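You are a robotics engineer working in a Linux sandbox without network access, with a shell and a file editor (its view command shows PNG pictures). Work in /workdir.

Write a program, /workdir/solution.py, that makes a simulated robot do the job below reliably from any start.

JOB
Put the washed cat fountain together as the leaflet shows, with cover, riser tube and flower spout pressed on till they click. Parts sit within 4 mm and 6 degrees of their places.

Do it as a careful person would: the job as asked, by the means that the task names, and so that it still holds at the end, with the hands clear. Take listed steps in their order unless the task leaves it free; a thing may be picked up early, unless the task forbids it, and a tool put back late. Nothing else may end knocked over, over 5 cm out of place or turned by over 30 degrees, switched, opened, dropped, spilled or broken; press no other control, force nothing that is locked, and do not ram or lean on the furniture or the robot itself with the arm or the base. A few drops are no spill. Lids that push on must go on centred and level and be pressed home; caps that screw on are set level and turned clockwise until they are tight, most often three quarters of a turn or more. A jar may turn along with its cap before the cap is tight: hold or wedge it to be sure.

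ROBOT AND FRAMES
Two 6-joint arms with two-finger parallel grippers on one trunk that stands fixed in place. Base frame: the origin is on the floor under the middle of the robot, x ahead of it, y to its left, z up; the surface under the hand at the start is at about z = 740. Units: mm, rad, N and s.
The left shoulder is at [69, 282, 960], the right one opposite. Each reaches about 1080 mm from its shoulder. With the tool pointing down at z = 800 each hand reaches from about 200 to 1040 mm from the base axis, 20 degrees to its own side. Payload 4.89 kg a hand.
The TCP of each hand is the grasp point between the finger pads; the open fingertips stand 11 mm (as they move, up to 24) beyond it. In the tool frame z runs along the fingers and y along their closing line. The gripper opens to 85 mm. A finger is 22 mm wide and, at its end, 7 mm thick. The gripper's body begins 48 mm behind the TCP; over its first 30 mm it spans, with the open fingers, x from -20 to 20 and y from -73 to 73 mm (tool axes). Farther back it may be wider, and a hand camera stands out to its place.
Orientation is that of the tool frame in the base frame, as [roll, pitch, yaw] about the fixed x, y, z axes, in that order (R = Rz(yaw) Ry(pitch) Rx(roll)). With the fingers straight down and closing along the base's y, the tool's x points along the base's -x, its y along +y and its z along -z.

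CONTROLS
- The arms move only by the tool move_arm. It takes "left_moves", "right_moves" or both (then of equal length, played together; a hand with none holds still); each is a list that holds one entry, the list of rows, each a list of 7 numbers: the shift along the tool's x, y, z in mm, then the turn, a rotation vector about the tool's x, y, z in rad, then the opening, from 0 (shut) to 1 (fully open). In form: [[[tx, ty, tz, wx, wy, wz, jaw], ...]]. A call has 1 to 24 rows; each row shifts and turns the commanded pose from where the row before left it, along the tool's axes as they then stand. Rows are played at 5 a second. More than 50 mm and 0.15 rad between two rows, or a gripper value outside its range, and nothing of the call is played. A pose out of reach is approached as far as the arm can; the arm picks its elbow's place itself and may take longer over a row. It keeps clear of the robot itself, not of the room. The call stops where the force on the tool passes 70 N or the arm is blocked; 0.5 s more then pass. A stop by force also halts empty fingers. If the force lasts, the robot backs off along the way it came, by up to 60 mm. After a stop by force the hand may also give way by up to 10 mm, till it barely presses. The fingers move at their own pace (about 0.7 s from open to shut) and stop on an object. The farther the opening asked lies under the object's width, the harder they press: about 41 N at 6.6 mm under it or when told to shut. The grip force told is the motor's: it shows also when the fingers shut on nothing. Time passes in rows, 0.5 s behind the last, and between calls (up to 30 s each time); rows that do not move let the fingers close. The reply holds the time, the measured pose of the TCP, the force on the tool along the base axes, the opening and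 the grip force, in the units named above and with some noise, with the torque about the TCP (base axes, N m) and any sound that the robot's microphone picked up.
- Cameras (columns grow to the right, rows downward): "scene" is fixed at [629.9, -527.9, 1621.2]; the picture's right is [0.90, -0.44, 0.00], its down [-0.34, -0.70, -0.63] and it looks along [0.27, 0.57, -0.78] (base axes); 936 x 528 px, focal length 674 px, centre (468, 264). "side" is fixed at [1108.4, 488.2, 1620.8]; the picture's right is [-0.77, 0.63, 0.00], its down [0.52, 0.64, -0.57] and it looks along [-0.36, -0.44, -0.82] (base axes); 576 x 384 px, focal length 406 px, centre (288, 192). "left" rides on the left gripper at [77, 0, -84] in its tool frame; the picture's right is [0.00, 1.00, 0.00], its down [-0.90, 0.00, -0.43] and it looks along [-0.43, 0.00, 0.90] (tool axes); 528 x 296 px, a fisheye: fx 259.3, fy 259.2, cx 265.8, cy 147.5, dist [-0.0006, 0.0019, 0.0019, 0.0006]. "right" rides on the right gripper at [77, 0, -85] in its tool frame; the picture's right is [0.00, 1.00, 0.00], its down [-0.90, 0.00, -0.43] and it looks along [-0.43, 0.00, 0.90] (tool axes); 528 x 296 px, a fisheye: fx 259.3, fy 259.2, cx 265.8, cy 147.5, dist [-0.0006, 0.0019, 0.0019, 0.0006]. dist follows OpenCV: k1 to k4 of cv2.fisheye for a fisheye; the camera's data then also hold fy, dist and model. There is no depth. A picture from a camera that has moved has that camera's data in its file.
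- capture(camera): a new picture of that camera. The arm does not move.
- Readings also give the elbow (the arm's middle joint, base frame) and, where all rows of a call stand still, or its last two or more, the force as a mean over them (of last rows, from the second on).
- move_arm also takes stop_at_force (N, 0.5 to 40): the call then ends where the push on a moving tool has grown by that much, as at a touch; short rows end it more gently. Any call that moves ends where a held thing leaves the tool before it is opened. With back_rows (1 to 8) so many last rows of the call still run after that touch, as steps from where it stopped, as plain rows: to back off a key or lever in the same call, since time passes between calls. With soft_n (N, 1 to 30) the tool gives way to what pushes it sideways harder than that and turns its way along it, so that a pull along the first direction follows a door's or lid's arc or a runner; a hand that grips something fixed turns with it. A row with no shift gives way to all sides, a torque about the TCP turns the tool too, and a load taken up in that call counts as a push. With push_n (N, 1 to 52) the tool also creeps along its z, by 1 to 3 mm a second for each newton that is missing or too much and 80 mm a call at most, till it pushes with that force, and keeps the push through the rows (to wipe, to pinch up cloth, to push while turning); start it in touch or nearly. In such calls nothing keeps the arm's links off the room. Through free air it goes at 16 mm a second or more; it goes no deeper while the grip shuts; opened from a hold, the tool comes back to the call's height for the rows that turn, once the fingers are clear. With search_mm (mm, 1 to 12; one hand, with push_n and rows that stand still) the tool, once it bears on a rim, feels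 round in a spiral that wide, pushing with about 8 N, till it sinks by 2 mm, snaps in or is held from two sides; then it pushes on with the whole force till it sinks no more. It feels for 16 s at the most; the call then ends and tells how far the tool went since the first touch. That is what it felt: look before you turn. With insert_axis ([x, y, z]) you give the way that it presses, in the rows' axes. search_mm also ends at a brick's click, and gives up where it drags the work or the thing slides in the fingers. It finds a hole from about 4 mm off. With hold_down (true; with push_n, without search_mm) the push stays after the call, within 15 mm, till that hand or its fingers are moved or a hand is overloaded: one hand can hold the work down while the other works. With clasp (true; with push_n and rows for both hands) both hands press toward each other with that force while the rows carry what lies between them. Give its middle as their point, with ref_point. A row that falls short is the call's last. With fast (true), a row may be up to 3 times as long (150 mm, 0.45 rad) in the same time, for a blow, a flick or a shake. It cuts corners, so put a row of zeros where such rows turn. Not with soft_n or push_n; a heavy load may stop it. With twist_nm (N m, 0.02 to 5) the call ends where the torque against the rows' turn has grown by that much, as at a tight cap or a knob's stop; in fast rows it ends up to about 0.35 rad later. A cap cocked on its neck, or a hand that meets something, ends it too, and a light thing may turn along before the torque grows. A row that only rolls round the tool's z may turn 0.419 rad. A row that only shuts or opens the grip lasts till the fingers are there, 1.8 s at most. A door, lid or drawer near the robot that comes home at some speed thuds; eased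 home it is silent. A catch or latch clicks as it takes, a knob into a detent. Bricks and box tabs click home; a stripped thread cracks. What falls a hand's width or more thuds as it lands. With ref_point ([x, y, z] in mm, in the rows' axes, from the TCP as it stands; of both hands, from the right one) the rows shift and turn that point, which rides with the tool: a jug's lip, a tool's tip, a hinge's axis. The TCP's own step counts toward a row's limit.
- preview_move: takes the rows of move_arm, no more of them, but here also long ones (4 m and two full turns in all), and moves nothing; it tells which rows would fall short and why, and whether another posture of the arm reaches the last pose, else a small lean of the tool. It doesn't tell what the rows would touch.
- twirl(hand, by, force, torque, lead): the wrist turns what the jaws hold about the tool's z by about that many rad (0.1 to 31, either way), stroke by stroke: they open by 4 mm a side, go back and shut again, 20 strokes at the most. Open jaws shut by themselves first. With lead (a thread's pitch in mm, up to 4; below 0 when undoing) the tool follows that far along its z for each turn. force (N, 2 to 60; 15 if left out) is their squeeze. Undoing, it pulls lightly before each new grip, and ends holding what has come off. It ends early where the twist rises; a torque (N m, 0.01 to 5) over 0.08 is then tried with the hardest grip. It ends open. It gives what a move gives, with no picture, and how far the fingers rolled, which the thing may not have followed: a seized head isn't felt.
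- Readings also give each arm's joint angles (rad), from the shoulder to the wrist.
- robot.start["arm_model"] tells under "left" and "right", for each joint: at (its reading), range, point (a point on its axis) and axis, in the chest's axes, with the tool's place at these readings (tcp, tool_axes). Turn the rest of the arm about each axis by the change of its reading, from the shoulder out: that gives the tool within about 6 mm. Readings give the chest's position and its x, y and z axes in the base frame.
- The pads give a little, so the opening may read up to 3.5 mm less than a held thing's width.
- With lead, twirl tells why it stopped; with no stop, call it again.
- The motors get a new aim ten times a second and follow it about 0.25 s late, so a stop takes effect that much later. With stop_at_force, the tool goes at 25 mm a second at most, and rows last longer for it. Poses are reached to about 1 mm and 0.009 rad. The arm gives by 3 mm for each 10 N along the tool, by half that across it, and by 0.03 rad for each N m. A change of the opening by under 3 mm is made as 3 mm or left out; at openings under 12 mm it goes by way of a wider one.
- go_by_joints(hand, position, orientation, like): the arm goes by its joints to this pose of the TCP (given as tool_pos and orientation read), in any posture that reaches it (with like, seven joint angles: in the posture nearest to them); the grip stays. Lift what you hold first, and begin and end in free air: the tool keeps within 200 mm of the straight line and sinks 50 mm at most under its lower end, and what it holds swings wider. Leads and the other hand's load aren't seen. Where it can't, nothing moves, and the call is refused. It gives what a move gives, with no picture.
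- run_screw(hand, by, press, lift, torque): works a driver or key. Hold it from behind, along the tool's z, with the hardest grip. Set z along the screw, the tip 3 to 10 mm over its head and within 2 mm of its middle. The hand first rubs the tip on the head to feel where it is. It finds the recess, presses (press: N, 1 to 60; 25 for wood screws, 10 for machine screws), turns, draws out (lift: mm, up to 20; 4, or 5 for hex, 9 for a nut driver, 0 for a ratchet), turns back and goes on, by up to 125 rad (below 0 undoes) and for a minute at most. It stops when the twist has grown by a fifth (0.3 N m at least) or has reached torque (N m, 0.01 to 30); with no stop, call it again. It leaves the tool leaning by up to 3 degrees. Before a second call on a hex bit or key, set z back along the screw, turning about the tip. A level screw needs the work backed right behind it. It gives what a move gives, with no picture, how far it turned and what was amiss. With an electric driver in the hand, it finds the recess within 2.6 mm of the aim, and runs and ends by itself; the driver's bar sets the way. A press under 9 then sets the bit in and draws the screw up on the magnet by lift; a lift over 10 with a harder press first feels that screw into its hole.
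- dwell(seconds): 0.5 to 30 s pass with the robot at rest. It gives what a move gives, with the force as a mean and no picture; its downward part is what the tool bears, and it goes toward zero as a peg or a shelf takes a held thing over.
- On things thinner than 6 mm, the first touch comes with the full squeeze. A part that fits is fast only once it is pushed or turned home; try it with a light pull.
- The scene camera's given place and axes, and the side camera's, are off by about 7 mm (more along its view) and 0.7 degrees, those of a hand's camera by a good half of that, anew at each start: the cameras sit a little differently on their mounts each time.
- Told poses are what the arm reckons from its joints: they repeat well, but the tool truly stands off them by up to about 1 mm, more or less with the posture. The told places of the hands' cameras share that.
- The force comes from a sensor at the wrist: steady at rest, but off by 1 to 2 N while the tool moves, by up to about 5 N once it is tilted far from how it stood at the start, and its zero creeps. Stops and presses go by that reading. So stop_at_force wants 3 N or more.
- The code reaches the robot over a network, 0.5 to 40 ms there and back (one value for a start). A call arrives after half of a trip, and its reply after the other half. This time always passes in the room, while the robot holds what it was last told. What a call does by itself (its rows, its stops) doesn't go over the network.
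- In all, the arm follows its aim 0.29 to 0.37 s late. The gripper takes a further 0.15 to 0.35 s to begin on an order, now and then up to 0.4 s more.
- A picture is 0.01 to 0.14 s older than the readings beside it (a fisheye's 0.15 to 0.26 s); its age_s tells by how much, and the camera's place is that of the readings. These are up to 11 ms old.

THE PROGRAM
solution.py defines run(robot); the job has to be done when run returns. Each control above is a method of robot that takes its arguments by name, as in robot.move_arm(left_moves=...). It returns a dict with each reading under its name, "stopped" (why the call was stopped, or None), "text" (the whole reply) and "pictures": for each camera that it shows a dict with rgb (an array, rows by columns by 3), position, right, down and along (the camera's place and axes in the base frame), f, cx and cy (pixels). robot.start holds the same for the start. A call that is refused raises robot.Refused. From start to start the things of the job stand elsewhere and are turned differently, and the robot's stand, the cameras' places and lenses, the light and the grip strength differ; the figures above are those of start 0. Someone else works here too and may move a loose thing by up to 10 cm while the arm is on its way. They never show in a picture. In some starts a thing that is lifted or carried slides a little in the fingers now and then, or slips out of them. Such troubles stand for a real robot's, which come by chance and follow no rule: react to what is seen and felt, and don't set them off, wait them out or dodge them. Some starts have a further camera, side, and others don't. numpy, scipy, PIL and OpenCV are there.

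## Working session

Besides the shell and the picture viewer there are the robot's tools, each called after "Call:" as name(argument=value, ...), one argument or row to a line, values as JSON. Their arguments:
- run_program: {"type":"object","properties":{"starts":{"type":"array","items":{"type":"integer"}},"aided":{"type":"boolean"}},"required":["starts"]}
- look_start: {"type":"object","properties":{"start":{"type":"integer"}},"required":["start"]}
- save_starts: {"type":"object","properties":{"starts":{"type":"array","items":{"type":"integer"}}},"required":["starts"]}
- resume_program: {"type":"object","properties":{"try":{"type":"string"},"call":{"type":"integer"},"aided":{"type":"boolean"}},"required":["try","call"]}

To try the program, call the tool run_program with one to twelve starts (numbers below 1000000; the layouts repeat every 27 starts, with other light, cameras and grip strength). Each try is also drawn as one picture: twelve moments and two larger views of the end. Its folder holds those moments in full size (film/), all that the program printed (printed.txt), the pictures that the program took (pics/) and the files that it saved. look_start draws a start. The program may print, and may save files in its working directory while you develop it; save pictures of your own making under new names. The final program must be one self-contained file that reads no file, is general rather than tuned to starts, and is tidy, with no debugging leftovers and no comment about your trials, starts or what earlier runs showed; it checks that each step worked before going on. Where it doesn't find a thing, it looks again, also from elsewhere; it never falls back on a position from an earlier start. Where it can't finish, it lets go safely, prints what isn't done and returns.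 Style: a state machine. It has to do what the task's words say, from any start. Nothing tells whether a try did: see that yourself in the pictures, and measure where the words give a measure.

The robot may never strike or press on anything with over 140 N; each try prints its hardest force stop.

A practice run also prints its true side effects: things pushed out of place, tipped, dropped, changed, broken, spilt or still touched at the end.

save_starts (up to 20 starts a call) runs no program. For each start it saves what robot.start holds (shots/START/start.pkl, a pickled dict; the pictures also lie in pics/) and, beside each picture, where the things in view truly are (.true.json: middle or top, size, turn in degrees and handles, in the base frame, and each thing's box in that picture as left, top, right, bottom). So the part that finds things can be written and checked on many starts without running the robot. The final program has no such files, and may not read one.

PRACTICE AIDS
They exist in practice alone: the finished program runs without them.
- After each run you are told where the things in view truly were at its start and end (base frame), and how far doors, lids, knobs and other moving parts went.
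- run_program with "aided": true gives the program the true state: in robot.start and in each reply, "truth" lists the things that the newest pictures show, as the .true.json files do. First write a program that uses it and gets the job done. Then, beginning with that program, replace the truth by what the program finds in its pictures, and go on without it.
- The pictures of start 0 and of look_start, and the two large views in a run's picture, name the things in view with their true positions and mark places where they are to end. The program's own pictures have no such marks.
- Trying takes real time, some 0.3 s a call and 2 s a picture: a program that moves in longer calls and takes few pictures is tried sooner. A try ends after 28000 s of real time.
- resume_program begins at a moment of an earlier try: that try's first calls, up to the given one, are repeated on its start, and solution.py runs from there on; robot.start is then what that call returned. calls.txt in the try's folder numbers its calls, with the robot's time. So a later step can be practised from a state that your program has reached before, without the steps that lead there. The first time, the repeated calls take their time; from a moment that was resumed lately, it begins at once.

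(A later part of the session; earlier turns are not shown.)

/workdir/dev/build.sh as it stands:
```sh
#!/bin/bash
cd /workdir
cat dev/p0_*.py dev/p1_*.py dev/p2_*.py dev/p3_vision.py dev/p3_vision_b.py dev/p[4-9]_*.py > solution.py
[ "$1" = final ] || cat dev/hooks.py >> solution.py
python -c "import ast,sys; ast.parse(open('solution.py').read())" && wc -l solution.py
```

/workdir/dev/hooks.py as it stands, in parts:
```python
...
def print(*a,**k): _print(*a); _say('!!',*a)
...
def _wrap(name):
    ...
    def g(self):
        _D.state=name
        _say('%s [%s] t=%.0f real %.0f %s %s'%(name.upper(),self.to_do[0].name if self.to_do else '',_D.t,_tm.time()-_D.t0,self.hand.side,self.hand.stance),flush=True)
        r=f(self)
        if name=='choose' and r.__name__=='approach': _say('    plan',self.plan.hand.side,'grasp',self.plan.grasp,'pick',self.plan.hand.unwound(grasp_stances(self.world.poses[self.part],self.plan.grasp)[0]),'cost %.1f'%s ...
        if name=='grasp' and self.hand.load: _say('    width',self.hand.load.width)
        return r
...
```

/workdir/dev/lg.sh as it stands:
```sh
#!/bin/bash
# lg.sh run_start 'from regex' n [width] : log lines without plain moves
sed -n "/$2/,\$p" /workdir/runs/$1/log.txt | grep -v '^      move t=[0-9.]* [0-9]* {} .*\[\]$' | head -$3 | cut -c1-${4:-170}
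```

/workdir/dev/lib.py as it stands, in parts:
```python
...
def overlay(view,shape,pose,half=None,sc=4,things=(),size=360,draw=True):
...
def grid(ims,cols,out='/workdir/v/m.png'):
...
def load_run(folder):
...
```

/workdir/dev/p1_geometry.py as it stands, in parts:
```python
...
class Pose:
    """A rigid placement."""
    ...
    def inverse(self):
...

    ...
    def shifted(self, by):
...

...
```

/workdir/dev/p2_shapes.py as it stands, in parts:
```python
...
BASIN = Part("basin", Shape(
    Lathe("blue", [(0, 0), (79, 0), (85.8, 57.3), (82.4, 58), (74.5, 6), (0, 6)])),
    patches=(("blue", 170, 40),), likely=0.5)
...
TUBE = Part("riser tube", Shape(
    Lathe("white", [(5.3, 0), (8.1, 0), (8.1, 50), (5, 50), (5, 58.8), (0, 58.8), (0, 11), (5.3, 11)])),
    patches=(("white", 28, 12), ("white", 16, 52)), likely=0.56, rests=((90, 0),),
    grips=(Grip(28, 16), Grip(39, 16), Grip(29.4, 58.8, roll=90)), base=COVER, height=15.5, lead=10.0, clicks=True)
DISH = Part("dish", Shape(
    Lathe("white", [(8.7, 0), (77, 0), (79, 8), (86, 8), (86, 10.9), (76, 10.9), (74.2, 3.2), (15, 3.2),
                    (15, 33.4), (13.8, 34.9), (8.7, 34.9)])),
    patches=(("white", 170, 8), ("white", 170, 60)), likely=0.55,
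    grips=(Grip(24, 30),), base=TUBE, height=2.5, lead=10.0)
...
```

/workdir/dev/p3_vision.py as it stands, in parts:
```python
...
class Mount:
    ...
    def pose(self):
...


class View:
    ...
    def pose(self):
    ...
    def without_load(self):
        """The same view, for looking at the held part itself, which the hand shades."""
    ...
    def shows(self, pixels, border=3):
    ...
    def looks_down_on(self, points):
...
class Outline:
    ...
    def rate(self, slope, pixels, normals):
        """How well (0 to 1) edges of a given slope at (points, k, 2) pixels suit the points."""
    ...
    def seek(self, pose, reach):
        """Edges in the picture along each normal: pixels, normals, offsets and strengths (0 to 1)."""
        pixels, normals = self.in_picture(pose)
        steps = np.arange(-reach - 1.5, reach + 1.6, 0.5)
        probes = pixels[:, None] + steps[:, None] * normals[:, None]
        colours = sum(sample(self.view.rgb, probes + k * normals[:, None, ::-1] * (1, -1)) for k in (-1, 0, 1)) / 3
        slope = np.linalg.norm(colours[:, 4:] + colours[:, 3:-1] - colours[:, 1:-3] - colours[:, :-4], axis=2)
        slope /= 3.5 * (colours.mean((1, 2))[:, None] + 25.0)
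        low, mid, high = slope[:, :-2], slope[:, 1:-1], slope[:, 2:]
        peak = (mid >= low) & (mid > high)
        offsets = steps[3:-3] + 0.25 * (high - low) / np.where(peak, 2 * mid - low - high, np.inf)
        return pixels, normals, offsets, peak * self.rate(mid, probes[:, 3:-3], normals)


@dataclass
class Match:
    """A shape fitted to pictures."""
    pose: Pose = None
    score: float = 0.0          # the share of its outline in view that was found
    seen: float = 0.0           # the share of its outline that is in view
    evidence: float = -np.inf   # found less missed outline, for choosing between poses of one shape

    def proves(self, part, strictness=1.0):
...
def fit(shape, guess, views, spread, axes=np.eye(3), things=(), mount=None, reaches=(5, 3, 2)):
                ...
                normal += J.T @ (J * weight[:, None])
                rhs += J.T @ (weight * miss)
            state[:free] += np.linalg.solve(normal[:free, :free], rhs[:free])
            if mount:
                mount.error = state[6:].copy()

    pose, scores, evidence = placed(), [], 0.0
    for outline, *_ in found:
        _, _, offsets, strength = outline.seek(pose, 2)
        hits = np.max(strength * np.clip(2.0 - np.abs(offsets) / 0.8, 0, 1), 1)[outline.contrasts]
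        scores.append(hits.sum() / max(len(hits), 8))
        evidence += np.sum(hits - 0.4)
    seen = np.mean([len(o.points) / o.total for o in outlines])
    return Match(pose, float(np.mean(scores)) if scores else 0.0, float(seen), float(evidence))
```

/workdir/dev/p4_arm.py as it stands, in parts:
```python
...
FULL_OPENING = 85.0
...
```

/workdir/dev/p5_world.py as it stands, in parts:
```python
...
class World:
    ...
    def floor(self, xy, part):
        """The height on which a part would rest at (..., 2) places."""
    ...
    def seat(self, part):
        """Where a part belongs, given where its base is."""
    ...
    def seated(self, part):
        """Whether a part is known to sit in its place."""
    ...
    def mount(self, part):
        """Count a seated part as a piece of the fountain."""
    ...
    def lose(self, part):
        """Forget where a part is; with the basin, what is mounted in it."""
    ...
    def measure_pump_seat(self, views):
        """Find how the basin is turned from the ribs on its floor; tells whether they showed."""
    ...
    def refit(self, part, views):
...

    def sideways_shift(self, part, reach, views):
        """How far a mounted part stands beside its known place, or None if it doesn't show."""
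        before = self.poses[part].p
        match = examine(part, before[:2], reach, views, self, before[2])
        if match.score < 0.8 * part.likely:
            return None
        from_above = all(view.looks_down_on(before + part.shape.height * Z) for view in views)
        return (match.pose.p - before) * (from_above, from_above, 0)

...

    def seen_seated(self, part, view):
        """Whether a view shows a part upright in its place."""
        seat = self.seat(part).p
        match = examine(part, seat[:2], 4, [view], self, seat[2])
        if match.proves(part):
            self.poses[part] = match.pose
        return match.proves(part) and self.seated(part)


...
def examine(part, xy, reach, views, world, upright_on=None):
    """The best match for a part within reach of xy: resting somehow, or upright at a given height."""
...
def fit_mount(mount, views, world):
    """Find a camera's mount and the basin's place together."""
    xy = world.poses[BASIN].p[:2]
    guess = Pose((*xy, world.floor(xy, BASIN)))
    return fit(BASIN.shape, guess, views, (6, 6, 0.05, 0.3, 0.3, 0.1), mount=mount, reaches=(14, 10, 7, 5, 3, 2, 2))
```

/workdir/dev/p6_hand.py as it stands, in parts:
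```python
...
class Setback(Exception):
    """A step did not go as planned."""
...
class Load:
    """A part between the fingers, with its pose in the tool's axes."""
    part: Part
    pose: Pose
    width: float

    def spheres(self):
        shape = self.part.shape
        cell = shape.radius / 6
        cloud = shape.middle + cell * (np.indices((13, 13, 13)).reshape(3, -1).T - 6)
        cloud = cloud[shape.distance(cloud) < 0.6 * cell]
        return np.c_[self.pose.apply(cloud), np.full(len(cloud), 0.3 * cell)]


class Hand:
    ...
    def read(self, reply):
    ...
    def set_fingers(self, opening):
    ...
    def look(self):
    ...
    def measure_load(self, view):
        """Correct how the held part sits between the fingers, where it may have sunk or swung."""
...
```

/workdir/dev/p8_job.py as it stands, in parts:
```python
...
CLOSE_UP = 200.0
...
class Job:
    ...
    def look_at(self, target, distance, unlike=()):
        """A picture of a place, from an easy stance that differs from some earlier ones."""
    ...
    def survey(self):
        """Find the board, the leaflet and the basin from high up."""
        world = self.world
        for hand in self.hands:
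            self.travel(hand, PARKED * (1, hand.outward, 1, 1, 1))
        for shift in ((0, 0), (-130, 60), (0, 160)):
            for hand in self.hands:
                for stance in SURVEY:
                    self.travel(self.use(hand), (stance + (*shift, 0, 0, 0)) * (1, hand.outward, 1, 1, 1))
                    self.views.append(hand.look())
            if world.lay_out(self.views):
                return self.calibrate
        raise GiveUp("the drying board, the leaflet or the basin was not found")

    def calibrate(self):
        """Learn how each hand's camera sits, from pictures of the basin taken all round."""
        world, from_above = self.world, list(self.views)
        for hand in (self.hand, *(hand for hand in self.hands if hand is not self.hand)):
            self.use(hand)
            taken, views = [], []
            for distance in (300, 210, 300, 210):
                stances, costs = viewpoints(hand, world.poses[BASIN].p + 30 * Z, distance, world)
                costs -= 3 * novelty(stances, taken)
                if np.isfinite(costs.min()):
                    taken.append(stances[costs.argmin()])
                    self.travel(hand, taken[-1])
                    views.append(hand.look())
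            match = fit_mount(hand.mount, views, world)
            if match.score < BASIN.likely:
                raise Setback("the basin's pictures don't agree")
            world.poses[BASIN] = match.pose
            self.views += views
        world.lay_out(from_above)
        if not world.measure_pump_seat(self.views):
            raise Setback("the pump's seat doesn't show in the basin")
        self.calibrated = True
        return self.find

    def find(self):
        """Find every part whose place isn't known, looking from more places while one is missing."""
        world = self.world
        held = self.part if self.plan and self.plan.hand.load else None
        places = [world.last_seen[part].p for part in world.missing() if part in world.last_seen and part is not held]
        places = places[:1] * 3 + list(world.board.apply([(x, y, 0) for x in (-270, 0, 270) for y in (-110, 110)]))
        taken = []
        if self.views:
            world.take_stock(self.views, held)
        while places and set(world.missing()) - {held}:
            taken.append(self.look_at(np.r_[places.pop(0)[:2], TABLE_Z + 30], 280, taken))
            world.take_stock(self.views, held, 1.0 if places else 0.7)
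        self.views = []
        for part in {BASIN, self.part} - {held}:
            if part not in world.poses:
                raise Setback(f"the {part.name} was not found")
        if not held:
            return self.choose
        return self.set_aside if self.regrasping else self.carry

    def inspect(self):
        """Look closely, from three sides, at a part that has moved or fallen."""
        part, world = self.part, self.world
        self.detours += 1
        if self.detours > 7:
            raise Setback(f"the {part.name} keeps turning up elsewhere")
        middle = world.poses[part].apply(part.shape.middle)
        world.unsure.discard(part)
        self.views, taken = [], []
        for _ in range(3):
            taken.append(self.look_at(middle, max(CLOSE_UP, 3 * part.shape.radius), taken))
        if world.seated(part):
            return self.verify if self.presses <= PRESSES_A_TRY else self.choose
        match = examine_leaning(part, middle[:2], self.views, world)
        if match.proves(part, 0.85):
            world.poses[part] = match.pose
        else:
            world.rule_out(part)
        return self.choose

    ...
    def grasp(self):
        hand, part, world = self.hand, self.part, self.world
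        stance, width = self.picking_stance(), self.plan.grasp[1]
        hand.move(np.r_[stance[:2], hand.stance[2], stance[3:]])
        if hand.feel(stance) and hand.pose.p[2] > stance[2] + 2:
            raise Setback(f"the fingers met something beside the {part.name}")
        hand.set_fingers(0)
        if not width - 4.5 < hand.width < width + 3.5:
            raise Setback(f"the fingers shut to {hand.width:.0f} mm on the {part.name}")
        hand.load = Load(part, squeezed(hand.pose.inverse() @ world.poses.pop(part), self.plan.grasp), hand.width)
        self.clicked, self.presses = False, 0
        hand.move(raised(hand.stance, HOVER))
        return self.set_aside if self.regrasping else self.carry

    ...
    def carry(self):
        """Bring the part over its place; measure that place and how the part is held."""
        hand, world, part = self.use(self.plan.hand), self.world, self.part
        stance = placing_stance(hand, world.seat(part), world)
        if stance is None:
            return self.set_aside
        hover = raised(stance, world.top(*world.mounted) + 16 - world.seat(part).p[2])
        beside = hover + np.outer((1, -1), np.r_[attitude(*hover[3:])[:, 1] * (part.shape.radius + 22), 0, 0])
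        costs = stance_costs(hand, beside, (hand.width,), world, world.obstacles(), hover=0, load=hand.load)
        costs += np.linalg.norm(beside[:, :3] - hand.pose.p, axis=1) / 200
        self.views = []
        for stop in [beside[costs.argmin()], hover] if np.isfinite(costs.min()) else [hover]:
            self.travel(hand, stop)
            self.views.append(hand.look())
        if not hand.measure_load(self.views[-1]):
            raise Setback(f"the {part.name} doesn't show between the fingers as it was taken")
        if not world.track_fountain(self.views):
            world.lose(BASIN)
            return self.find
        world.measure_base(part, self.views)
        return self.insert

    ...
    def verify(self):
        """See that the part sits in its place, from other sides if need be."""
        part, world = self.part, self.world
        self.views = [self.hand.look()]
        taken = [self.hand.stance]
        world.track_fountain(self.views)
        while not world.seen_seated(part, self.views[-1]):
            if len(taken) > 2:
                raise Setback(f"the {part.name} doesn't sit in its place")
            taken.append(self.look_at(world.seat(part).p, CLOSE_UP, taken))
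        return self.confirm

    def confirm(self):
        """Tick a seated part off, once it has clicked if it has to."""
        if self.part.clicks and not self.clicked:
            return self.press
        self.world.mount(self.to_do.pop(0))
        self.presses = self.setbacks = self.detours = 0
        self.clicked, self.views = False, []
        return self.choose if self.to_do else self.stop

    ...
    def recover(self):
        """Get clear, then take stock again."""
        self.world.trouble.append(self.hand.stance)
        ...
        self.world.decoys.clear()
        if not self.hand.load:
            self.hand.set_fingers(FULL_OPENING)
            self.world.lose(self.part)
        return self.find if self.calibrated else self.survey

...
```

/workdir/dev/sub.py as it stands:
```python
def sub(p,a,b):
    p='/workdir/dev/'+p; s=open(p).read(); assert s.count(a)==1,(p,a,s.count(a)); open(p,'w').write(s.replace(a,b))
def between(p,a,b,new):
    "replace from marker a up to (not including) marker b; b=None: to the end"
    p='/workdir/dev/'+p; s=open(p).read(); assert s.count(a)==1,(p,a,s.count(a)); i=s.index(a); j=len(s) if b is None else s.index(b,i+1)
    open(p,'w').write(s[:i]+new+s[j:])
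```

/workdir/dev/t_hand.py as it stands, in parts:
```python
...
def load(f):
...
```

```bash
cd /workdir/dev && cat t_inhand.py; for f in ../runs/01[78]_*/log.txt ../runs/02*/log.txt; do sed -n '/GRASP \[riser/,/CHOOSE \[dish/p' $f | grep 'in hand\|^INSERT' | cut -c1-140 | sed "s/INSERT.*\] .*\[/ST [/; s/in hand True//" | tr '\n' ' ' | sed "s|^|$(echo $f | cut -d/ -f3) |" | tr -s ' '; echo; done | grep shift
```

```text
exec(open('/workdir/dev/lib.py').read())
def err(part,pose,t):
    h=pose.apply(part.shape.hull); return (h.min(0)+h.max(0))/2-t['centre']
class H(Hand):
    def __init__(s): pass
_fit=fit; last=[]
def fit(*a,**k):
    m=_fit(*a,**k); last.append(m); return m
np.set_printoptions(precision=1)
for r in sys.argv[1:]:
    vs,d=load_run(r)
    for v in [v for v in vs if v.loadname and v.state=='carry'][1::2]:
        h=H(); h.pose=v.tool; part=PN[v.loadname]; h.load=Load(part,v.tool.inverse()@v.load[1],v.width); t=v.truth[TN[part]]
        out=[]
        for dz in (0,5):
            h.load.pose=v.tool.inverse()@v.load[1].shifted(dz*Z); ok=h.measure_load(v)
            out.append('%s %.2f/%.2f %.0f/%.0f'%(err(part,v.tool@h.load.pose,t),last[-2].score,last[-1].score,last[-2].evidence,last[-1].evidence))
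        print(r[4:],part.name[:4],err(part,v.load[1],t),' | '.join(out))
017_start0 shift [ 0.7 -0.1 0.9] turn [-0. 1.3 -0.1] ERR [-0.1 -1.1 1.5] tilt 1 NOMINAL [-0.1 -1.6 1.3] ST [ 731. 28. 860.6 -107.7 -67.4] 
017_start1 shift [ 0.2 -0.1 -0.5] turn [ 0. 0.5 -0. ] ERR [-0.6 -0.3 -0.1] tilt 0 NOMINAL [-0.6 -0.1 -0.5] ST [727.5 -71.2 868. -30.1 0.2] 
017_start10 shift [0.2 0.2 0.1] turn [-0. -0.3 -0.1] ERR [ 0.4 -0.1 -0.8] tilt 0 NOMINAL [ 0.1 -0.3 -1. ] ST [ 714.7 -0.8 870.2 -113.6 -68.1] 
017_start11 shift [-1.3 -0.4 0.4] turn [ 0. -0.4 -0. ] ERR [ 1.1 0.7 -0.1] tilt 0 NOMINAL [ 0.5 1.2 -1.1] ST [766. 23. 859.2 -11.7 67.4] 
017_start12 shift [ 0.4 0.2 -0.2] turn [-0.2 -0.5 -0.4] ERR [ 0.7 -0.6 -0.1] tilt 2 NOMINAL [ 0.5 -0.6 -0.5] ST [ 803.7 -57.4 859.9 -133. -67.5] 
017_start2 shift [ 0.3 -0.3 -0.6] turn [-0.1 0.5 -0. ] ERR [-0.7 0.5 -0.3] tilt 1 NOMINAL [-0.4 0.7 -0.9] ST [741.9 -85.6 868.4 -30.1 0.6] 
017_start3 shift [-0.6 -0.1 -0.2] turn [ 0. -0.6 -0.1] ERR [-0.2 -0. 0.2] tilt 0 NOMINAL [-0. 0.2 -0.4] ST [772.5 -15.9 859.5 31.5 67.5] 
017_start5 shift [ 0.1 0.7 -0. ] turn [-0.3 -0.8 0.7] ERR [-1.3 -0.2 -0.5] tilt 0 NOMINAL [-0.7 -0.1 -0.4] ST [754. -73.6 870.7 52.2 67.4] 
017_start6 shift [ 0.1 -0.2 0.1] turn [ 0.2 -0.1 -0.5] ERR [-1.7 1.1 0.2] tilt 90 NOMINAL [-2.2 0.9 0.4] shift [-1. 0.1 -0.5] turn [-0.2 0.3 -0.4] ERR [0.8 1.7 2.4] tilt 0 NOMINAL [0.2 0.8 3.1] ST [756.4 47. 859.7 59.3 -67. ] 
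017_start7 shift [ 0.2 -0.5 -0.4] turn [-0.3 0.4 -0.5] ERR [0.7 1.3 0.2] tilt 90 NOMINAL [1.1 1.4 0.2] shift [-0. -0.1 -0.2] turn [ 0.3 -0.1 0.7] ERR [ 0.1 -0.5 0.2] tilt 1 NOMINAL [-0.2 -0.5 0.1] ST [811.8 -28.3 860. -68.4 -67.3] 
017_start8 shift [-0.1 -0.7 1.1] turn [-0.1 -2. 0.2] ERR [0.7 0.4 0. ] tilt 1 NOMINAL [0. 0.6 0.4] ST [737.3 -13.2 859.9 62.9 67.8] 
017_start9 shift [-0.2 0.3 -0.9] turn [ 0.2 0.4 -0. ] ERR [ 0. 0.7 -0.1] tilt 0 NOMINAL [-0.3 0.4 -1. ] ST [876.7 47. 867.2 -15.4 7.5] 
018_start13 shift [-0.2 -0.1 -0. ] turn [ 0.1 -0.5 -0. ] ERR [ 0.3 0.5 -0.4] tilt 1 NOMINAL [ 0.4 0.5 -0.4] ST [812.8 -67.9 868.3 -45.3 7.4] 
018_start14 shift [-0.2 -0.1 -0.3] turn [-0.1 -0.6 -0.1] ERR [-0.3 0.3 -0.6] tilt 1 NOMINAL [-0.5 0.3 -0.5] ST [776.4 -26.1 876.8 60.4 -52.4] 
018_start17 shift [-1.4 0.2 4.8] turn [-0.1 -3.6 0.2] ERR [ 1.2 0.2 -0.6] tilt 4 NOMINAL [-1.7 -0.8 1.3] ST [695.9 22.4 877.4 17.3 52.7] 
018_start24 shift [-0.4 -0.1 0.4] turn [ 0. -0.2 -0.1] ERR [0.9 1. 0.7] tilt 1 NOMINAL [0.5 0.8 0.4] ST [776.3 47.9 859.2 42.1 67.5] 
018_start4 shift [-0.6 -0.1 0.4] turn [ 0. -0. 0.4] ERR [-1.2 1.7 0.3] tilt 90 NOMINAL [-1.6 1.7 0.7] shift [0.2 0. 0.4] turn [-0.1 0.1 -0.3] ERR [ 1.6 -1.1 1. ] tilt 1 NOMINAL [ 2. -1.4 1. ] ST [ 728.5 -157.5 859.7 -48.3 -67.4] 
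020_start2 shift [-0.2 -0.5 -0.1] turn [-0.3 -0.2 0. ] ERR [ 0. -0.7 -0.6] tilt 1 NOMINAL [ 0.1 -0.1 -0.7] ST [742.2 -85.2 867.2 -15. 0. ] 
021_start18 shift [-0.1 0.4 0.2] turn [-0.1 -0.2 0.1] ERR [-0. 0.7 -0.9] tilt 1 NOMINAL [ 0.1 0.3 -0.9] ST [755.6 -5.4 859.5 45.7 67.4] 
022_start2 shift [ 0. -0.5 -0. ] turn [-0.1 -0.1 0. ] ERR [-0.6 -0.2 -0.4] tilt 1 NOMINAL [-0.3 0.3 -0.4] ST [741.5 -84.7 867.5 -15.1 0. ] 
023_start15 shift [-0. -0. 1.1] turn [ 0. -1.5 -0. ] ERR [-0.6 0.4 -1.9] tilt 0 NOMINAL [-0.6 0.7 -1.5] ST [762. 39.4 860.3 -92. 67.3] 
023_start16 shift [ 0. -0.1 -0.3] turn [ 0. -0.4 0.1] ERR [ 0.3 0. -0.3] tilt 1 NOMINAL [ 0.2 -0.1 -0.4] ST [762. -64.2 859.1 62.6 -67.6] 
023_start18 shift [ 0.3 -0.1 0.5] turn [ 0.1 0.2 -0.2] ERR [-0.4 -0.8 -0.6] tilt 0 NOMINAL [-0.7 -1.1 -0.1] ST [756.2 -6. 862.9 46.8 60. ] 
023_start19 shift [-0.2 -0.6 -0.5] turn [ 0.2 2. -0.4] ERR [ 0.3 -1.1 -0.4] tilt 1 NOMINAL [-0.2 -1.3 -0.7] ST [686.1 -74.5 859.3 59.2 67.4] 
023_start20 shift [ 0.2 -0.1 -0.2] turn [-0. -0.3 -0. ] ERR [ 0.4 1.1 -0.5] tilt 1 NOMINAL [ 0.4 1.2 -0.8] ST [740.8 158.5 859.9 53.2 -67.8] shift [-0. -0.5 -0.1] turn [-0. 0.1 0. ] ERR [-0.1 -0.4 -0.7] tilt 1 NOMINAL [-0.2 0. -0.8] ST [729.6 146.7 868.7 7.3 7.7] 
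023_start21 shift [-0.2 -0.4 0.3] turn [ 0.1 -0.3 -0.3] ERR [ 1. 0.6 -0.6] tilt 0 NOMINAL [ 0.7 0.4 -0.7] ST [769.6 58.8 860.5 72. 67.5] 
023_start22 shift [-0.4 0.6 -0.2] turn [-0.1 0. -0.4] ERR [-1.4 1.9 -0.8] tilt 90 NOMINAL [-1.4 1. -0.9] shift [-0.1 0.3 0.5] turn [-0.1 0.6 -0.3] ERR [ 0.4 1.1 -0. ] tilt 0 NOMINAL [0.5 1.3 0.2] ST [877.4 20.5 857.9 85.4 -75.4] 
023_start23 shift [ 1.2 0.2 -2.6] turn [ 0.1 6.4 -0.2] ERR [ 0.1 -0.5 -0.8] tilt 0 NOMINAL [-0.2 -0.7 -0.7] ST [804. 127.1 863.1 -75.6 60.2] shift [-0.2 -0.3 0.5] turn [ 0.1 -2.2 -0.2] ERR [ 0.6 -0.7 -0.6] tilt 7 NOMINAL [ 0.9 -0.3 -0.5] ST [787.6 104. 859.8 12.2 66.9] 
023_start26 shift [-0.2 -0.2 -0.1] turn [ 0.2 0.1 -0.3] ERR [-0.3 -0. -0.3] tilt 0 NOMINAL [-0.4 -0.1 -0.5] ST [773.8 60.8 877. 74.1 51.9] 
023_start29 shift [ 0. -0.6 -0.2] turn [-0. 0.3 -0. ] ERR [-1.3 -0.1 -0.3] tilt 1 NOMINAL [-1.1 0.5 -0.5] ST [740.6 -85.4 867.5 -29.9 0. ] 
023_start35 shift [ 0.3 -0.5 0.2] turn [ 0.1 -0.7 -0.3] ERR [ 0.8 0.9 -1.4] tilt 1 NOMINAL [ 0.6 1.3 -1.1] ST [738.4 -12.9 859.4 64.7 67.1] 
```

```bash
cd /workdir/dev && cat > /tmp/a.py <<'EOF'
exec(open('/workdir/dev/lib.py').read())
class H(Hand):
    def __init__(s): pass
_fit=fit; last=[]
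def fit(*a,**k):
    m=_fit(*a,**k); last.append(m); return m
vs,d=load_run('023_start23'); ims=[]
for n in (41,42):
    v=vs[n]; h=H(); h.pose=v.tool; h.load=Load(TUBE,v.tool.inverse()@v.load[1],v.width); h.measure_load(v)
    print([(round(m.score,2),round(m.evidence),round(m.pose.tilt,1)) for m in last[-2:]])
    u=v.without_load()
    ims+=[overlay(u,TUBE.shape,v.load[1],draw=False,size=400),overlay(u,TUBE.shape,v.load[1],size=400),overlay(u,TUBE.shape,v.tool@h.load.pose,size=400)]
grid(ims,3)
EOF
python /tmp/a.py
```

```text
[(0.74, 23, 1.4), (0.74, 26, 4.8)]
[(0.72, 21, 1.4), (0.79, 39, 6.5)]
```

View /workdir/v/m.png

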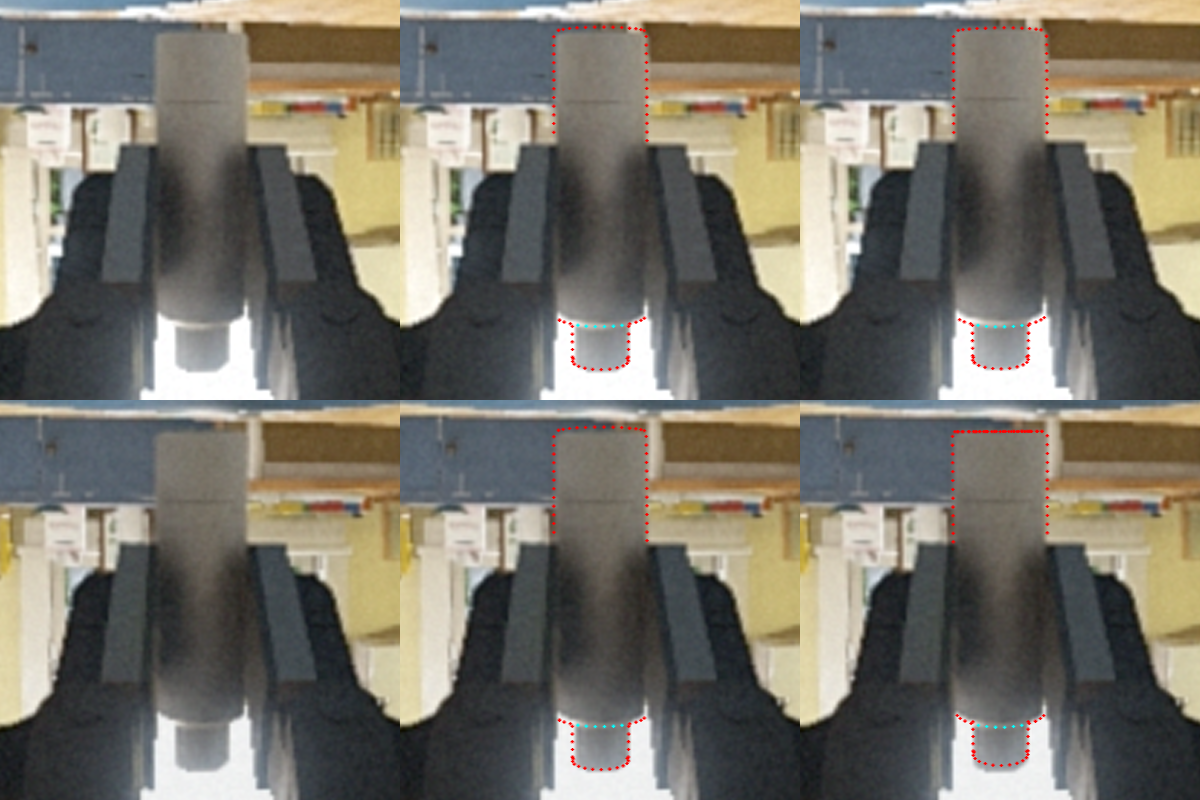

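```bash
cd /workdir/dev && cat t_find.py; cat > /tmp/e.py <<'EOF'
exec(open('/workdir/dev/sub.py').read())
sub('p3_vision.py','''        return pixels, normals, offsets, peak * self.rate(mid, probes[:, 3:-3], normals)

''','''        return pixels, normals, offsets, peak * self.rate(mid, probes[:, 3:-3], normals)

    def hits(self, pose):
        """How well (0 to 1) each piece of the outline shows; edges that fall together count once."""
        pixels, normals, offsets, strength = (a[self.contrasts] for a in self.seek(pose, 2))
        pieces = np.unique(np.rint(np.c_[pixels / 2, normals]).astype(int), axis=0, return_inverse=True)[1].ravel()
        hits = np.max(strength * np.clip(2.0 - np.abs(offsets) / 0.8, 0, 1), 1)
        return np.bincount(pieces, hits) / np.bincount(pieces)

''')
sub('p3_vision.py','''        _, _, offsets, strength = outline.seek(pose, 2)
        hits = np.max(strength * np.clip(2.0 - np.abs(offsets) / 0.8, 0, 1), 1)[outline.contrasts]
''','''        hits = outline.hits(pose)
''')
EOF
R="017_start6 017_start8 018_start17 018_start4 020_start2 023_start23"; python t_inhand.py $R > /tmp/old.txt; python /tmp/e.py; python t_inhand.py $R > /tmp/new.txt; cut -c1-150 /tmp/new.txt | tr -s ' '
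```

```text
exec(open('/workdir/dev/lib.py').read())
for s in (map(int,sys.argv[1:]) if len(sys.argv)>1 else range(27)):
    vs,T,M=load_survey(s); t0=time.time()
    b=T['drying board']; B=Pose([*b['centre'][:2],740],turn(Z,b['yaw']))
    for c in ('left','right'):
        for it in range(2): fit(BOARD,B,[v for v in vs if v.mount is M[c]],[.1,.1,.1,.01,.01,.3],mount=M[c],reaches=(8,4,3))
    w=World(); w.board=find_board(vs).pose; w.leaflet=find_leaflet(vs,w.board).pose; out=[]
    for part in PLAINEST_FIRST:
        m=locate(part,vs,w); t=T[TN[part]]; w.poses[part]=m.pose
        err=np.linalg.norm(m.pose.apply(part.shape.middle)[:2]-t['centre'][:2]); dy=wrap(m.pose.yaw-t['yaw'],part.period) if part.period and not t['tilt'] else 0
        out.append('%s %.0f e%.0f%s'%(part.name[:3],m.score*100,err,'!!' if err>6 else '?' if abs(m.pose.tilt-t['tilt'])>20 else 'y%.0f'%dy if abs(dy)>6 else ''))
    print(s,' '.join(out),'t%.0f'%(time.time()-t0),flush=True)
start6 pump [ 0.1 -0.6 -1.3] [-0.2 -0.6 -1.4] 0.60/0.61 38/40 | [ 0. -0.7 -1.8] 0.28/0.61 -25/40
start6 impe [ 0.8 -1.5 -0.7] [ 0.3 -1.9 -0.7] 0.56/0.58 14/16 | [-0.2 -0.6 4. ] 0.54/0.57 13/15
start6 cove [-0.3 0.1 -0.9] [-0.4 0.3 -0.7] 0.78/0.80 36/39 | [-1. -0.1 -0.2] 0.16/0.79 -22/37
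start6 rise [0.2 0.8 3.1] [0.7 1.6 2. ] 0.89/0.89 31/30 | [0.2 0.7 0.3] 0.41/0.89 1/30
start6 dish [-1.3 0.2 -0.1] [-0.7 0.8 -1.2] 0.91/0.91 69/70 | [-0.7 0.8 -1.3] 0.47/0.91 9/70
start6 filt [-0.7 0.3 0.1] [-0.5 0.1 0.2] 0.69/0.69 80/79 | [-0.5 0.1 0.2] 0.63/0.69 65/80
start6 flow [-1.8 1.1 1.8] [-0.6 0.4 0.5] 0.82/0.83 80/82 | [-0.1 0.2 -0.1] 0.70/0.82 62/81
start8 pump [ 0. -0.4 -1.1] [ 0.9 -0.8 -1.2] 0.69/0.69 68/69 | [ 1.2 -0.8 -2. ] 0.57/0.69 42/69
start8 impe [ 0.4 -0.6 -1.7] [ 0.6 -0.5 -1.7] 0.83/0.83 31/31 | [-0.1 -0.7 -0.8] 0.60/0.83 15/32
start8 cove [-0.4 -0.3 0.4] [-0.3 -0.7 0.6] 0.92/0.90 45/44 | [-1.3 -1. 2. ] 0.89/0.89 39/44
start8 rise [0. 0.6 0.4] [0.9 0.8 0.3] 0.77/0.78 26/27 | [0.9 0.8 0.3] 0.17/0.78 -17/26
start8 dish [-0.1 -0.6 2.7] [ 0.7 -0.9 -0.7] 0.98/0.98 63/63 | [ 0.7 -0.9 -0.8] 0.05/0.98 -35/63
start8 filt [ 0. -0.2 0.3] [ 0.1 -1. 0.7] 0.69/0.69 81/81 | [ 0.1 -1. 0.7] 0.60/0.70 58/82
start8 flow [-2. -0.7 0.7] [-0.9 -1.4 -0.4] 0.86/0.86 93/92 | [-1.6 -1.2 0.6] 0.81/0.85 80/92
start17 pump [ 0.1 0.2 -0.6] [-0. -0. -0.1] 0.74/0.75 72/75 | [-0.2 0.3 0.5] 0.75/0.75 78/75
start17 impe [ 1. -0.3 -0.8] [ 0.9 -0.9 -0.8] 0.82/0.84 31/33 | [ 2.3 -2.3 -3.6] 0.71/0.83 25/32
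start17 cove [-0.6 0.5 0.7] [-0.5 0.2 0.1] 0.91/0.90 42/41 | [-0.4 0.1 -0. ] 0.07/0.91 -26/43
start17 rise [-1.7 -0.8 1.3] [ 1.2 0.2 -0.6] 0.67/0.73 22/27 | [ 0.6 0. -0.9] 0.41/0.71 1/26
start17 dish [ 0.3 0.3 -1.7] [ 0.4 0.3 -1.5] 1.00/1.00 69/69 | [ 0.4 0.3 -1.5] 0.70/1.00 34/69
start17 filt [-0.9 0.2 0.3] [-0.6 0.1 0.4] 0.67/0.67 74/73 | [-0.6 0.1 0.6] 0.43/0.67 8/75
start17 flow [-0.4 -0.3 -0.6] [-0. -0.1 -1.3] 0.91/0.92 100/101 | [ 0.1 -0.1 -1.5] 0.55/0.93 31/102
start4 pump [1. 0.2 1.2] [ 1. -0. -0.4] 0.69/0.73 58/65 | [ 1.4 -0.1 -1.1] 0.26/0.73 -30/65
start4 impe [ 0.6 1.1 -0.6] [ 0.4 1.1 -0.4] 0.61/0.62 17/17 | [0.6 0.3 4.4] 0.59/0.65 16/20
start4 cove [-0.2 1.2 0.2] [ 0.4 0.8 -0.4] 0.89/0.89 45/44 | [ 0.6 0.7 -0.6] 0.10/0.90 -27/45
start4 rise [ 2. -1.4 1. ] [ 1.6 -1.1 1. ] 0.90/0.89 31/32 | [ 1.8 -1.4 1.6] 0.60/0.88 13/31
start4 dish [ 0.9 -0.8 -1.3] [ 1. -0.7 -0.9] 1.00/1.00 67/67 | [ 1.1 -0.7 -0.6] 1.00/1.00 67/67
start4 filt [ 0.8 -0.5 1. ] [ 0.6 -0.4 1.2] 0.75/0.75 93/95 | [ 0.4 -0.3 1.3] 0.56/0.75 45/95
start4 flow [-0.7 1.1 -0.9] [-0.5 1. -1. ] 0.77/0.76 66/65 | [-0.4 0.9 -1.1] 0.16/0.78 -42/65
start23 pump [-0.2 -0.5 2.8] [-0. -0.2 0.5] 0.68/0.70 60/65 | [ 0.8 0.3 -1.1] 0.30/0.70 -24/65
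start23 impe [-0.2 1.8 -0.4] [-0.1 2.1 -1. ] 0.78/0.77 27/26 | [-0.3 0.7 -0.5] 0.30/0.74 -7/24
start23 cove [ 0.4 -2. 0.7] [ 0.1 -1.9 1. ] 0.55/0.59 13/15 | [ 0.1 -3.2 2.9] 0.58/0.58 15/14
start23 rise [-0.2 -0.7 -0.7] [ 0.1 -0.9 -0.2] 0.71/0.73 20/24 | [-0.3 0.6 -0.6] 0.33/0.74 -4/29
start23 rise [ 0.9 -0.3 -0.5] [ 0.6 -0.7 -0.6] 0.73/0.76 24/24 | [ 1.3 -0.5 -0.5] 0.30/0.76 -7/24
start23 dish [ 1. 0.4 -0.7] [ 0.7 0.2 -0.6] 0.89/0.89 59/59 | [ 0.7 0.2 -0.6] 0.60/0.89 22/59
start23 filt [-0.3 -0.1 0.3] [-0.2 0.2 0.8] 0.69/0.68 80/77 | [0.1 0.2 0.6] 0.20/0.68 -59/77
start23 flow [-1. -1. -0.2] [-0.7 -0.9 -0.7] 0.89/0.90 96/96 | [-0.7 -0.9 -0.7] 0.65/0.90 52/96
```

```bash
cd /workdir/dev && cat > /tmp/a.py <<'EOF'
import re,glob,numpy as np,collections
np.set_printoptions(precision=1,suppress=True)
R=collections.defaultdict(list)
for f in glob.glob('/workdir/runs/01[78]_*/log.txt')+glob.glob('/workdir/runs/02[0-9]_*/log.txt'):
    st=cur=None
    for l in open(f):
        m=re.match(r'([A-Z_]+) \[(.*?)\]',l)
        if m: st,cur=m.groups()
        m=re.match(r'    examine \[.*?\] (.*?) ([0-9.]+) seen ([0-9.]+) .*ERR \[(.*?)\]',l)
        if m and st in('CARRY','VERIFY') and m[1]!=cur:
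            e=np.linalg.norm(np.array(m[4].split(),float)[:2]); R[m[1]].append((float(m[2]),float(m[3]),e))
for k,v in R.items():
    v=np.array(v); print(k)
    for a,b in ((0,.1),(.1,.2),(.2,.3),(.3,.45),(.45,.7),(.7,1.01)):
        s=v[(v[:,1]>=a)&(v[:,1]<b)]
        if len(s): print('  ',a,b,len(s),'score min %.2f'%s[:,0].min(),'err med/90/max',np.percentile(s[:,2],[50,90,100]))
EOF
python /tmp/a.py
```

```text
basin
   0 0.1 9 score min 0.00 err med/90/max [1.9 3.3 5.5]
   0.1 0.2 23 score min 0.01 err med/90/max [1.6 3.7 4.2]
   0.2 0.3 38 score min 0.02 err med/90/max [0.8 2.8 5.1]
   0.3 0.45 8 score min 0.79 err med/90/max [0.9 2.1 3.4]
   0.45 0.7 12 score min 0.72 err med/90/max [0.7 1.4 1.5]
   0.7 1.01 295 score min 0.63 err med/90/max [0.6 1.2 3.8]
pump
   0.2 0.3 1 score min 0.61 err med/90/max [0.5 0.5 0.5]
   0.3 0.45 1 score min 0.61 err med/90/max [1.3 1.3 1.3]
   0.45 0.7 1 score min 0.54 err med/90/max [0.2 0.2 0.2]
   0.7 1.01 66 score min 0.49 err med/90/max [0.6 1.2 1.8]
cover
   0.2 0.3 9 score min 0.62 err med/90/max [0.9 1.6 1.8]
   0.3 0.45 1 score min 0.93 err med/90/max [0.6 0.6 0.6]
   0.7 1.01 23 score min 0.59 err med/90/max [0.8 1.4 1.7]
riser tube
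   0.1 0.2 30 score min 0.84 err med/90/max [1.1 2.  2.6]
dish
   0.45 0.7 22 score min 0.97 err med/90/max [0.8 1.3 1.6]
   0.7 1.01 188 score min 0.95 err med/90/max [0.8 1.5 2.3]
```

```bash
cd /workdir/dev && cat > /tmp/e.py <<'EOF'
exec(open('/workdir/dev/sub.py').read())
between('p5_world.py','    def sideways_shift(','    def seen_seated(','''    def sideways_shift(self, part, reach, views, least_seen):
        """How far a mounted part stands beside its known place, or None if it doesn't show there."""
        before = self.poses[part].p
        match = examine(part, before[:2], reach, views, self, before[2])
        if match.score < 0.8 * part.likely:
            return None
        from_above = all(view.looks_down_on(before + part.shape.height * Z) for view in views)
        return (match.pose.p - before) * (X + Y) * (from_above and match.seen > least_seen)

    def track_fountain(self, views):
        """Follow a small shift of what is put together so far; tells whether it showed."""
        shift = self.sideways_shift(DISH if DISH in self.mounted else BASIN, 5, views, 0.25)
        for part in self.mounted if shift is not None else ():
            self.poses[part] = self.poses[part].shifted(shift)
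        return shift is not None

    def measure_base(self, part, views):
        """Measure what a part goes on, as far as that shows."""
        if part.base is BASIN:
            self.measure_pump_seat(views)
        elif (shift := self.sideways_shift(part.base, 3, views, 0.1)) is not None:
            self.poses[part.base] = self.poses[part.base].shifted(shift)

''')
sub('p5_world.py','''    guess = Pose((*xy, world.floor(xy, BASIN)))
''','''    guess = Pose((*xy, world.floor(xy, BASIN)))
    mount.error = np.zeros(6)
''')
sub('p8_job.py','''        """Find the board, the leaflet and the basin from high up."""
        world = self.world
''','''        """Find the board, the leaflet and the basin from high up."""
        world = self.world
        world.poses.clear()
''')
sub('p8_job.py','''            match = fit_mount(hand.mount, views, world)
            if match.score < BASIN.likely:
                raise Setback("the basin's pictures don't agree")
            world.poses[BASIN] = match.pose
''','''            world.poses[BASIN] = fit_mount(hand.mount, views, world).pose
            if not all(world.refit(BASIN, [view]).proves(BASIN) for view in views):
                raise Setback("the basin's pictures don't agree")
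''')
sub('p8_job.py','''        if not world.track_fountain(self.views):
            world.lose(BASIN)
''','''        if not world.track_fountain(self.views) and self.detours < 2:
            self.detours += 1
            world.lose(BASIN)
''')
sub('p8_job.py','''        self.clicked, self.presses = False, 0
''','''        self.clicked, self.presses, self.detours = False, 0, 0
''')
between('p8_job.py','''        self.views = [self.hand.look()]
        taken = [self.hand.stance]
''','''    def confirm(''','''        self.views, taken = [self.hand.look()], [self.hand.stance]
        while True:
            basin_there = world.track_fountain(self.views[-1:])
            if world.seen_seated(part, self.views[-1]):
                return self.confirm
            if len(taken) > 2:
                break
            taken.append(self.look_at(world.seat(part).p, CLOSE_UP, taken))
        if not basin_there:
            world.lose(BASIN)
        raise Setback(f"the {part.name} doesn't sit in its place")

''')
sub('p8_job.py','''        if world.seated(part):
            return self.verify if''','''        world.track_fountain(self.views)
        if world.seated(part):
            return self.verify if''')
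sub('p6_hand.py','''    pose: Pose
    width: float

''','''    pose: Pose
    width: float
    misses: int = 0         # how often something has gone wrong with this hold

''')
sub('p8_job.py','''        return self.set_aside if self.regrasping else self.carry

    def inspect''','''        return self.set_aside if self.regrasping or self.plan.hand.load.misses > 1 else self.carry

    def inspect''')
sub('p8_job.py','''        if not self.hand.load:
            self.hand.set_fingers(FULL_OPENING)
''','''        if self.hand.load:
            self.hand.load.misses += 1
        else:
            self.hand.set_fingers(FULL_OPENING)
''')
EOF
python /tmp/e.py; ./build.sh; ./lg.sh 023_start16 'left the fingers' 14 150;  ./lg.sh 023_start22 'left the fingers' 18 150; python sum.py 023 | grep -v 'calibrate\|start25'
```

```text
1877 solution.py
!! grasp: the dish left the fingers
RECOVER [dish] t=279 real 554 right [ 789.2 -352.   868.    -0.1    0.4]
    LOSE dish
FIND [dish] t=282 real 557 right [ 789.2 -352.   920.    -0.1    0.3]
    examine [38] dish 0.66 seen 0.36 at [754.9 -80.6 799.7] tilt 0.2 yaw -0 ERR [-34.1 271.4  50. ] tilt 0
    examine [38] dish 0.98 seen 1.00 at [ 789.2 -352.   749.1] tilt 0.2 yaw 0 ERR [ 0.2 -0.  -0.6] tilt 0
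CHOOSE [dish] t=285 real 560 right [ 772.4 -369.   947.2   44.9    0.2]
INSPECT [dish] t=285 real 560 right [ 772.4 -369.   947.2   44.9    0.2]
    leaning [39, 40, 41] dish 0.98 seen 1.00 at [ 789.1 -351.6  749. ] tilt 0.1 yaw 0 ERR [ 0.2  0.4 -0.6] tilt 0
CHOOSE [dish] t=297 real 574 right [ 777.2 -340.   924.2  -45.     0. ]
    plan right grasp [ 24.   30.  300.    0.    7.5   0. ] pick [ 789.2 -351.6  788.2  -60.    -0.1] cost 0.1 
APPROACH [dish] t=297 real 575 right [ 777.2 -340.   924.2  -45.     0. ]
    examine [42] dish 0.97 seen 0.93 at [ 789.1 -351.7  749. ] tilt 0.1 yaw -0 ERR [ 0.1  0.3 -0.6] tilt 0
      move t=304.5 13 {'stop_at_force': 5.0} p [ 789.5 -351.9  809.8] F [-0.8 -0.3  0.2] w 43.6 []
!! grasp: the impeller left the fingers
RECOVER [impeller] t=161 real 334 right [ 888.6 -344.4  869.5    6.2    8.1]
    LOSE impeller
FIND [impeller] t=165 real 339 right [ 888.4 -344.5  919.2    6.1    7.8]
    examine [21] impeller none
    examine [21] impeller 0.23 seen 1.00 at [ 879.2 -344.4  778.4] tilt 179.9 yaw -154 ERR [13.2  0.6 -1. ] tilt 180 dyaw -40
    examine [21] impeller 0.42 seen 1.00 at [654.9 -89.8 749.6] tilt 0.0 yaw -5 ERR [-211.2  255.2   -1. ] tilt 180 dyaw 19
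    examine [21] impeller 0.40 seen 1.00 at [655.2 -96.7 749.5] tilt 0.0 yaw -3 ERR [-210.8  248.3   -1.1] tilt 180 dyaw 21
    examine [21] impeller 0.41 seen 1.00 at [655.  -92.5 749.6] tilt 0.0 yaw -5 ERR [-211.   252.5   -1. ] tilt 180 dyaw 19
    examine [21] impeller 0.36 seen 1.00 at [ 657.5 -146.6  749.5] tilt 0.0 yaw 5 ERR [-208.5  198.4   -1.1] tilt 180 dyaw 29
    examine [21] impeller 0.34 seen 1.00 at [ 662.  -255.4  756.5] tilt 86.0 yaw -154 ERR [-212.   102.7   -6.7] tilt 180 dyaw -40
CHOOSE [impeller] t=167 real 345 right [ 879.4 -365.   947.2   59.8    0.2]
INSPECT [impeller] t=167 real 345 right [ 879.4 -365.   947.2   59.8    0.2]
    leaning [22, 23, 24] impeller 0.30 seen 1.00 at [635.1 -72.7 772.6] tilt 172.9 yaw -131 ERR [-228.1  272.7   -6.8] tilt 180 dyaw -17
CHOOSE [impeller] t=180 real 383 right [ 652.6  -94.3  866.3 -119.8   -0.4]
FIND [impeller] t=180 real 383 right [ 652.6  -94.3  866.3 -119.8   -0.4]
    examine [24] impeller none
    examine [22, 24] impeller 0.44 seen 1.00 at [ 872.8 -357.3  778.3] tilt 179.9 yaw -162 ERR [  6.8 -12.3  -1.1] tilt 180 dyaw 42
023_start15 END t=387 real 730 pics 53
023_start16 END t=424 real 799 pics 58
    172 search: [-0.8, 0.0, -6.4]', 'stopped in row 6 (left hand): it sank and
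    206 !! grasp: the dish left the fingers
    210 LOSE dish
023_start18 END t=419 real 806 pics 53
023_start19 END t=416 real 755 pics 52
023_start20 END t=469 real 868 pics 63
    180 !! verify: the riser tube doesn't sit in its place
    184 LOSE riser tube
023_start21 END t=383 real 727 pics 52
    166 search: [0.8, 2.8, -8.2]', 'stopped in row 6 (left hand): it sank and 
023_start22 END t=550 real 984 pics 67
    84 !! grasp: the impeller left the fingers
    88 LOSE impeller
    117 plan right grasp [  9.   13.6 315.  120.    0.    0. ] pick [ 858.1 -3
    215 plan right grasp [ 29.4  58.8 180.  -90.    6.   90. ] pick [ 893.9 -1
023_start23 END t=470 real 878 pics 63
    79 LOSE impeller
    203 search: [2.9, 1.6, 0.6]']
    204 !! insert: the riser tube stays 11 mm over its place
    30 LOSE pump
    52 LOSE pump
    75 LOSE pump
    98 LOSE pump
    121 LOSE pump
    144 LOSE pump
    167 LOSE pump
    196 !! the drying board, the leaflet or the basin was not found
    200 !! Not fitted: pump, impeller, cover, riser tube, dish, filter ring, flower spout
023_start26 END t=408 real 795 pics 52
023_start29 END t=437 real 807 pics 58
    209 !! grasp: the dish left the fingers
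    213 LOSE dish
023_start35 END t=398 real 751 pics 52
```

```bash
cd /workdir/dev && cat > t_scores.py <<'EOF'
import re,glob,sys,numpy as np,collections
np.set_printoptions(precision=2,suppress=True)
R=collections.defaultdict(list)
for f in sum((glob.glob(f'/workdir/runs/{r}_*/log.txt') for r in sys.argv[1:]),[]):
    st=cur=None
    for l in open(f):
        m=re.match(r'([A-Z_]+) \[(.*?)\]',l)
        if m: st,cur=m.groups()
        m=re.match(r'    (?:examine|leaning) \[.*?\] (.*?) ([0-9.]+) seen ([0-9.]+) .*ERR \[(.*?)\]',l)
        if m and float(m[3])>.4 and (m[1]==cur or st=='FIND'):
            e=np.linalg.norm(np.array(m[4].split(),float)); R[m[1],st].append((float(m[2]),e))
for k,v in sorted(R.items()):
    v=np.array(v); t=np.sort(v[v[:,1]<5,0]); f=np.sort(v[v[:,1]>25,0])
    print(k,len(t),'true low',t[:4],'med %.2f'%np.median(t) if len(t) else '','false high',f[-4:])
EOF
python t_scores.py 017 018 021 022 023
```

```text
('cover', 'APPROACH') 175 true low [0.65 0.66 0.68 0.69] med 0.89 false high []
('cover', 'FIND') 87 true low [0.68 0.69 0.73 0.76] med 0.93 false high []
('cover', 'VERIFY') 60 true low [0.78 0.79 0.8  0.83] med 0.91 false high []
('dish', 'APPROACH') 67 true low [0.96 0.97 0.97 0.97] med 1.00 false high [0.03 0.04 0.08]
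('dish', 'FIND') 43 true low [0.67 0.78 0.81 0.82] med 0.95 false high [0.44 0.45 0.49 0.64]
('dish', 'INSPECT') 2 true low [0.98 0.99] med 0.98 false high []
('dish', 'VERIFY') 29 true low [0.97 0.99 0.99 0.99] med 1.00 false high [0.22 0.29 0.32]
('filter ring', 'APPROACH') 59 true low [0.5  0.58 0.59 0.59] med 0.67 false high []
('filter ring', 'FIND') 37 true low [0.59 0.6  0.61 0.61] med 0.75 false high [0.35 0.36 0.36 0.4 ]
('filter ring', 'VERIFY') 29 true low [0.65 0.68 0.68 0.7 ] med 0.74 false high []
('flower spout', 'APPROACH') 58 true low [0.55 0.59 0.61 0.66] med 0.85 false high []
('flower spout', 'FIND') 47 true low [0.35 0.4  0.45 0.46] med 0.74 false high [0.14 0.16 0.19 0.2 ]
('flower spout', 'VERIFY') 58 true low [0.67 0.69 0.7  0.7 ] med 0.81 false high []
('impeller', 'APPROACH') 81 true low [0.43 0.58 0.61 0.62] med 0.80 false high [0.   0.07 0.09]
('impeller', 'FIND') 45 true low [0.39 0.53 0.53 0.53] med 0.73 false high [0.41 0.42 0.42 0.43]
('impeller', 'INSPECT') 2 true low [0.68 0.76] med 0.72 false high [0.3]
('impeller', 'VERIFY') 39 true low [0.33 0.37 0.39 0.41] med 0.60 false high []
('pump', 'APPROACH') 104 true low [0.34 0.39 0.47 0.48] med 0.68 false high [0.2]
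('pump', 'FIND') 72 true low [0.34 0.35 0.35 0.35] med 0.67 false high [0.57 0.57 0.58 0.63]
('pump', 'INSPECT') 1 true low [0.64] med 0.64 false high []
('pump', 'VERIFY') 36 true low [0.59 0.61 0.63 0.64] med 0.69 false high []
('riser tube', 'APPROACH') 83 true low [0.36 0.68 0.75 0.76] med 0.94 false high [0.52 0.64]
('riser tube', 'FIND') 42 true low [0.46 0.76 0.77 0.78] med 0.89 false high [0.58 0.59 0.59 0.66]
('riser tube', 'INSPECT') 2 true low [0.96 0.97] med 0.96 false high []
('riser tube', 'VERIFY') 64 true low [0.5  0.59 0.61 0.63] med 0.99 false high []
```

```bash
cd /workdir/dev && cat > /tmp/e.py <<'EOF'
exec(open('/workdir/dev/sub.py').read())
sub('p2_shapes.py','''("white", 170, 60)), likely=0.55,''','''("white", 170, 60)), likely=0.7,''')
sub('hooks.py','''        if name=='grasp' and''','''        if name=='calibrate':
            for _ in range(globals().get('_SKIP',0)): self.world.poses[self.part]=self.world.seat(self.part); self.world.mount(self.to_do.pop(0))
        if name=='grasp' and''')
sub('build.sh','''python -c "import ast''','''[ -z "$EXTRA" ] || echo "$EXTRA" >> solution.py
python -c "import ast''')
EOF
python /tmp/e.py; EXTRA='_SKIP=4' ./build.sh
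```

```text
1880 solution.py
```

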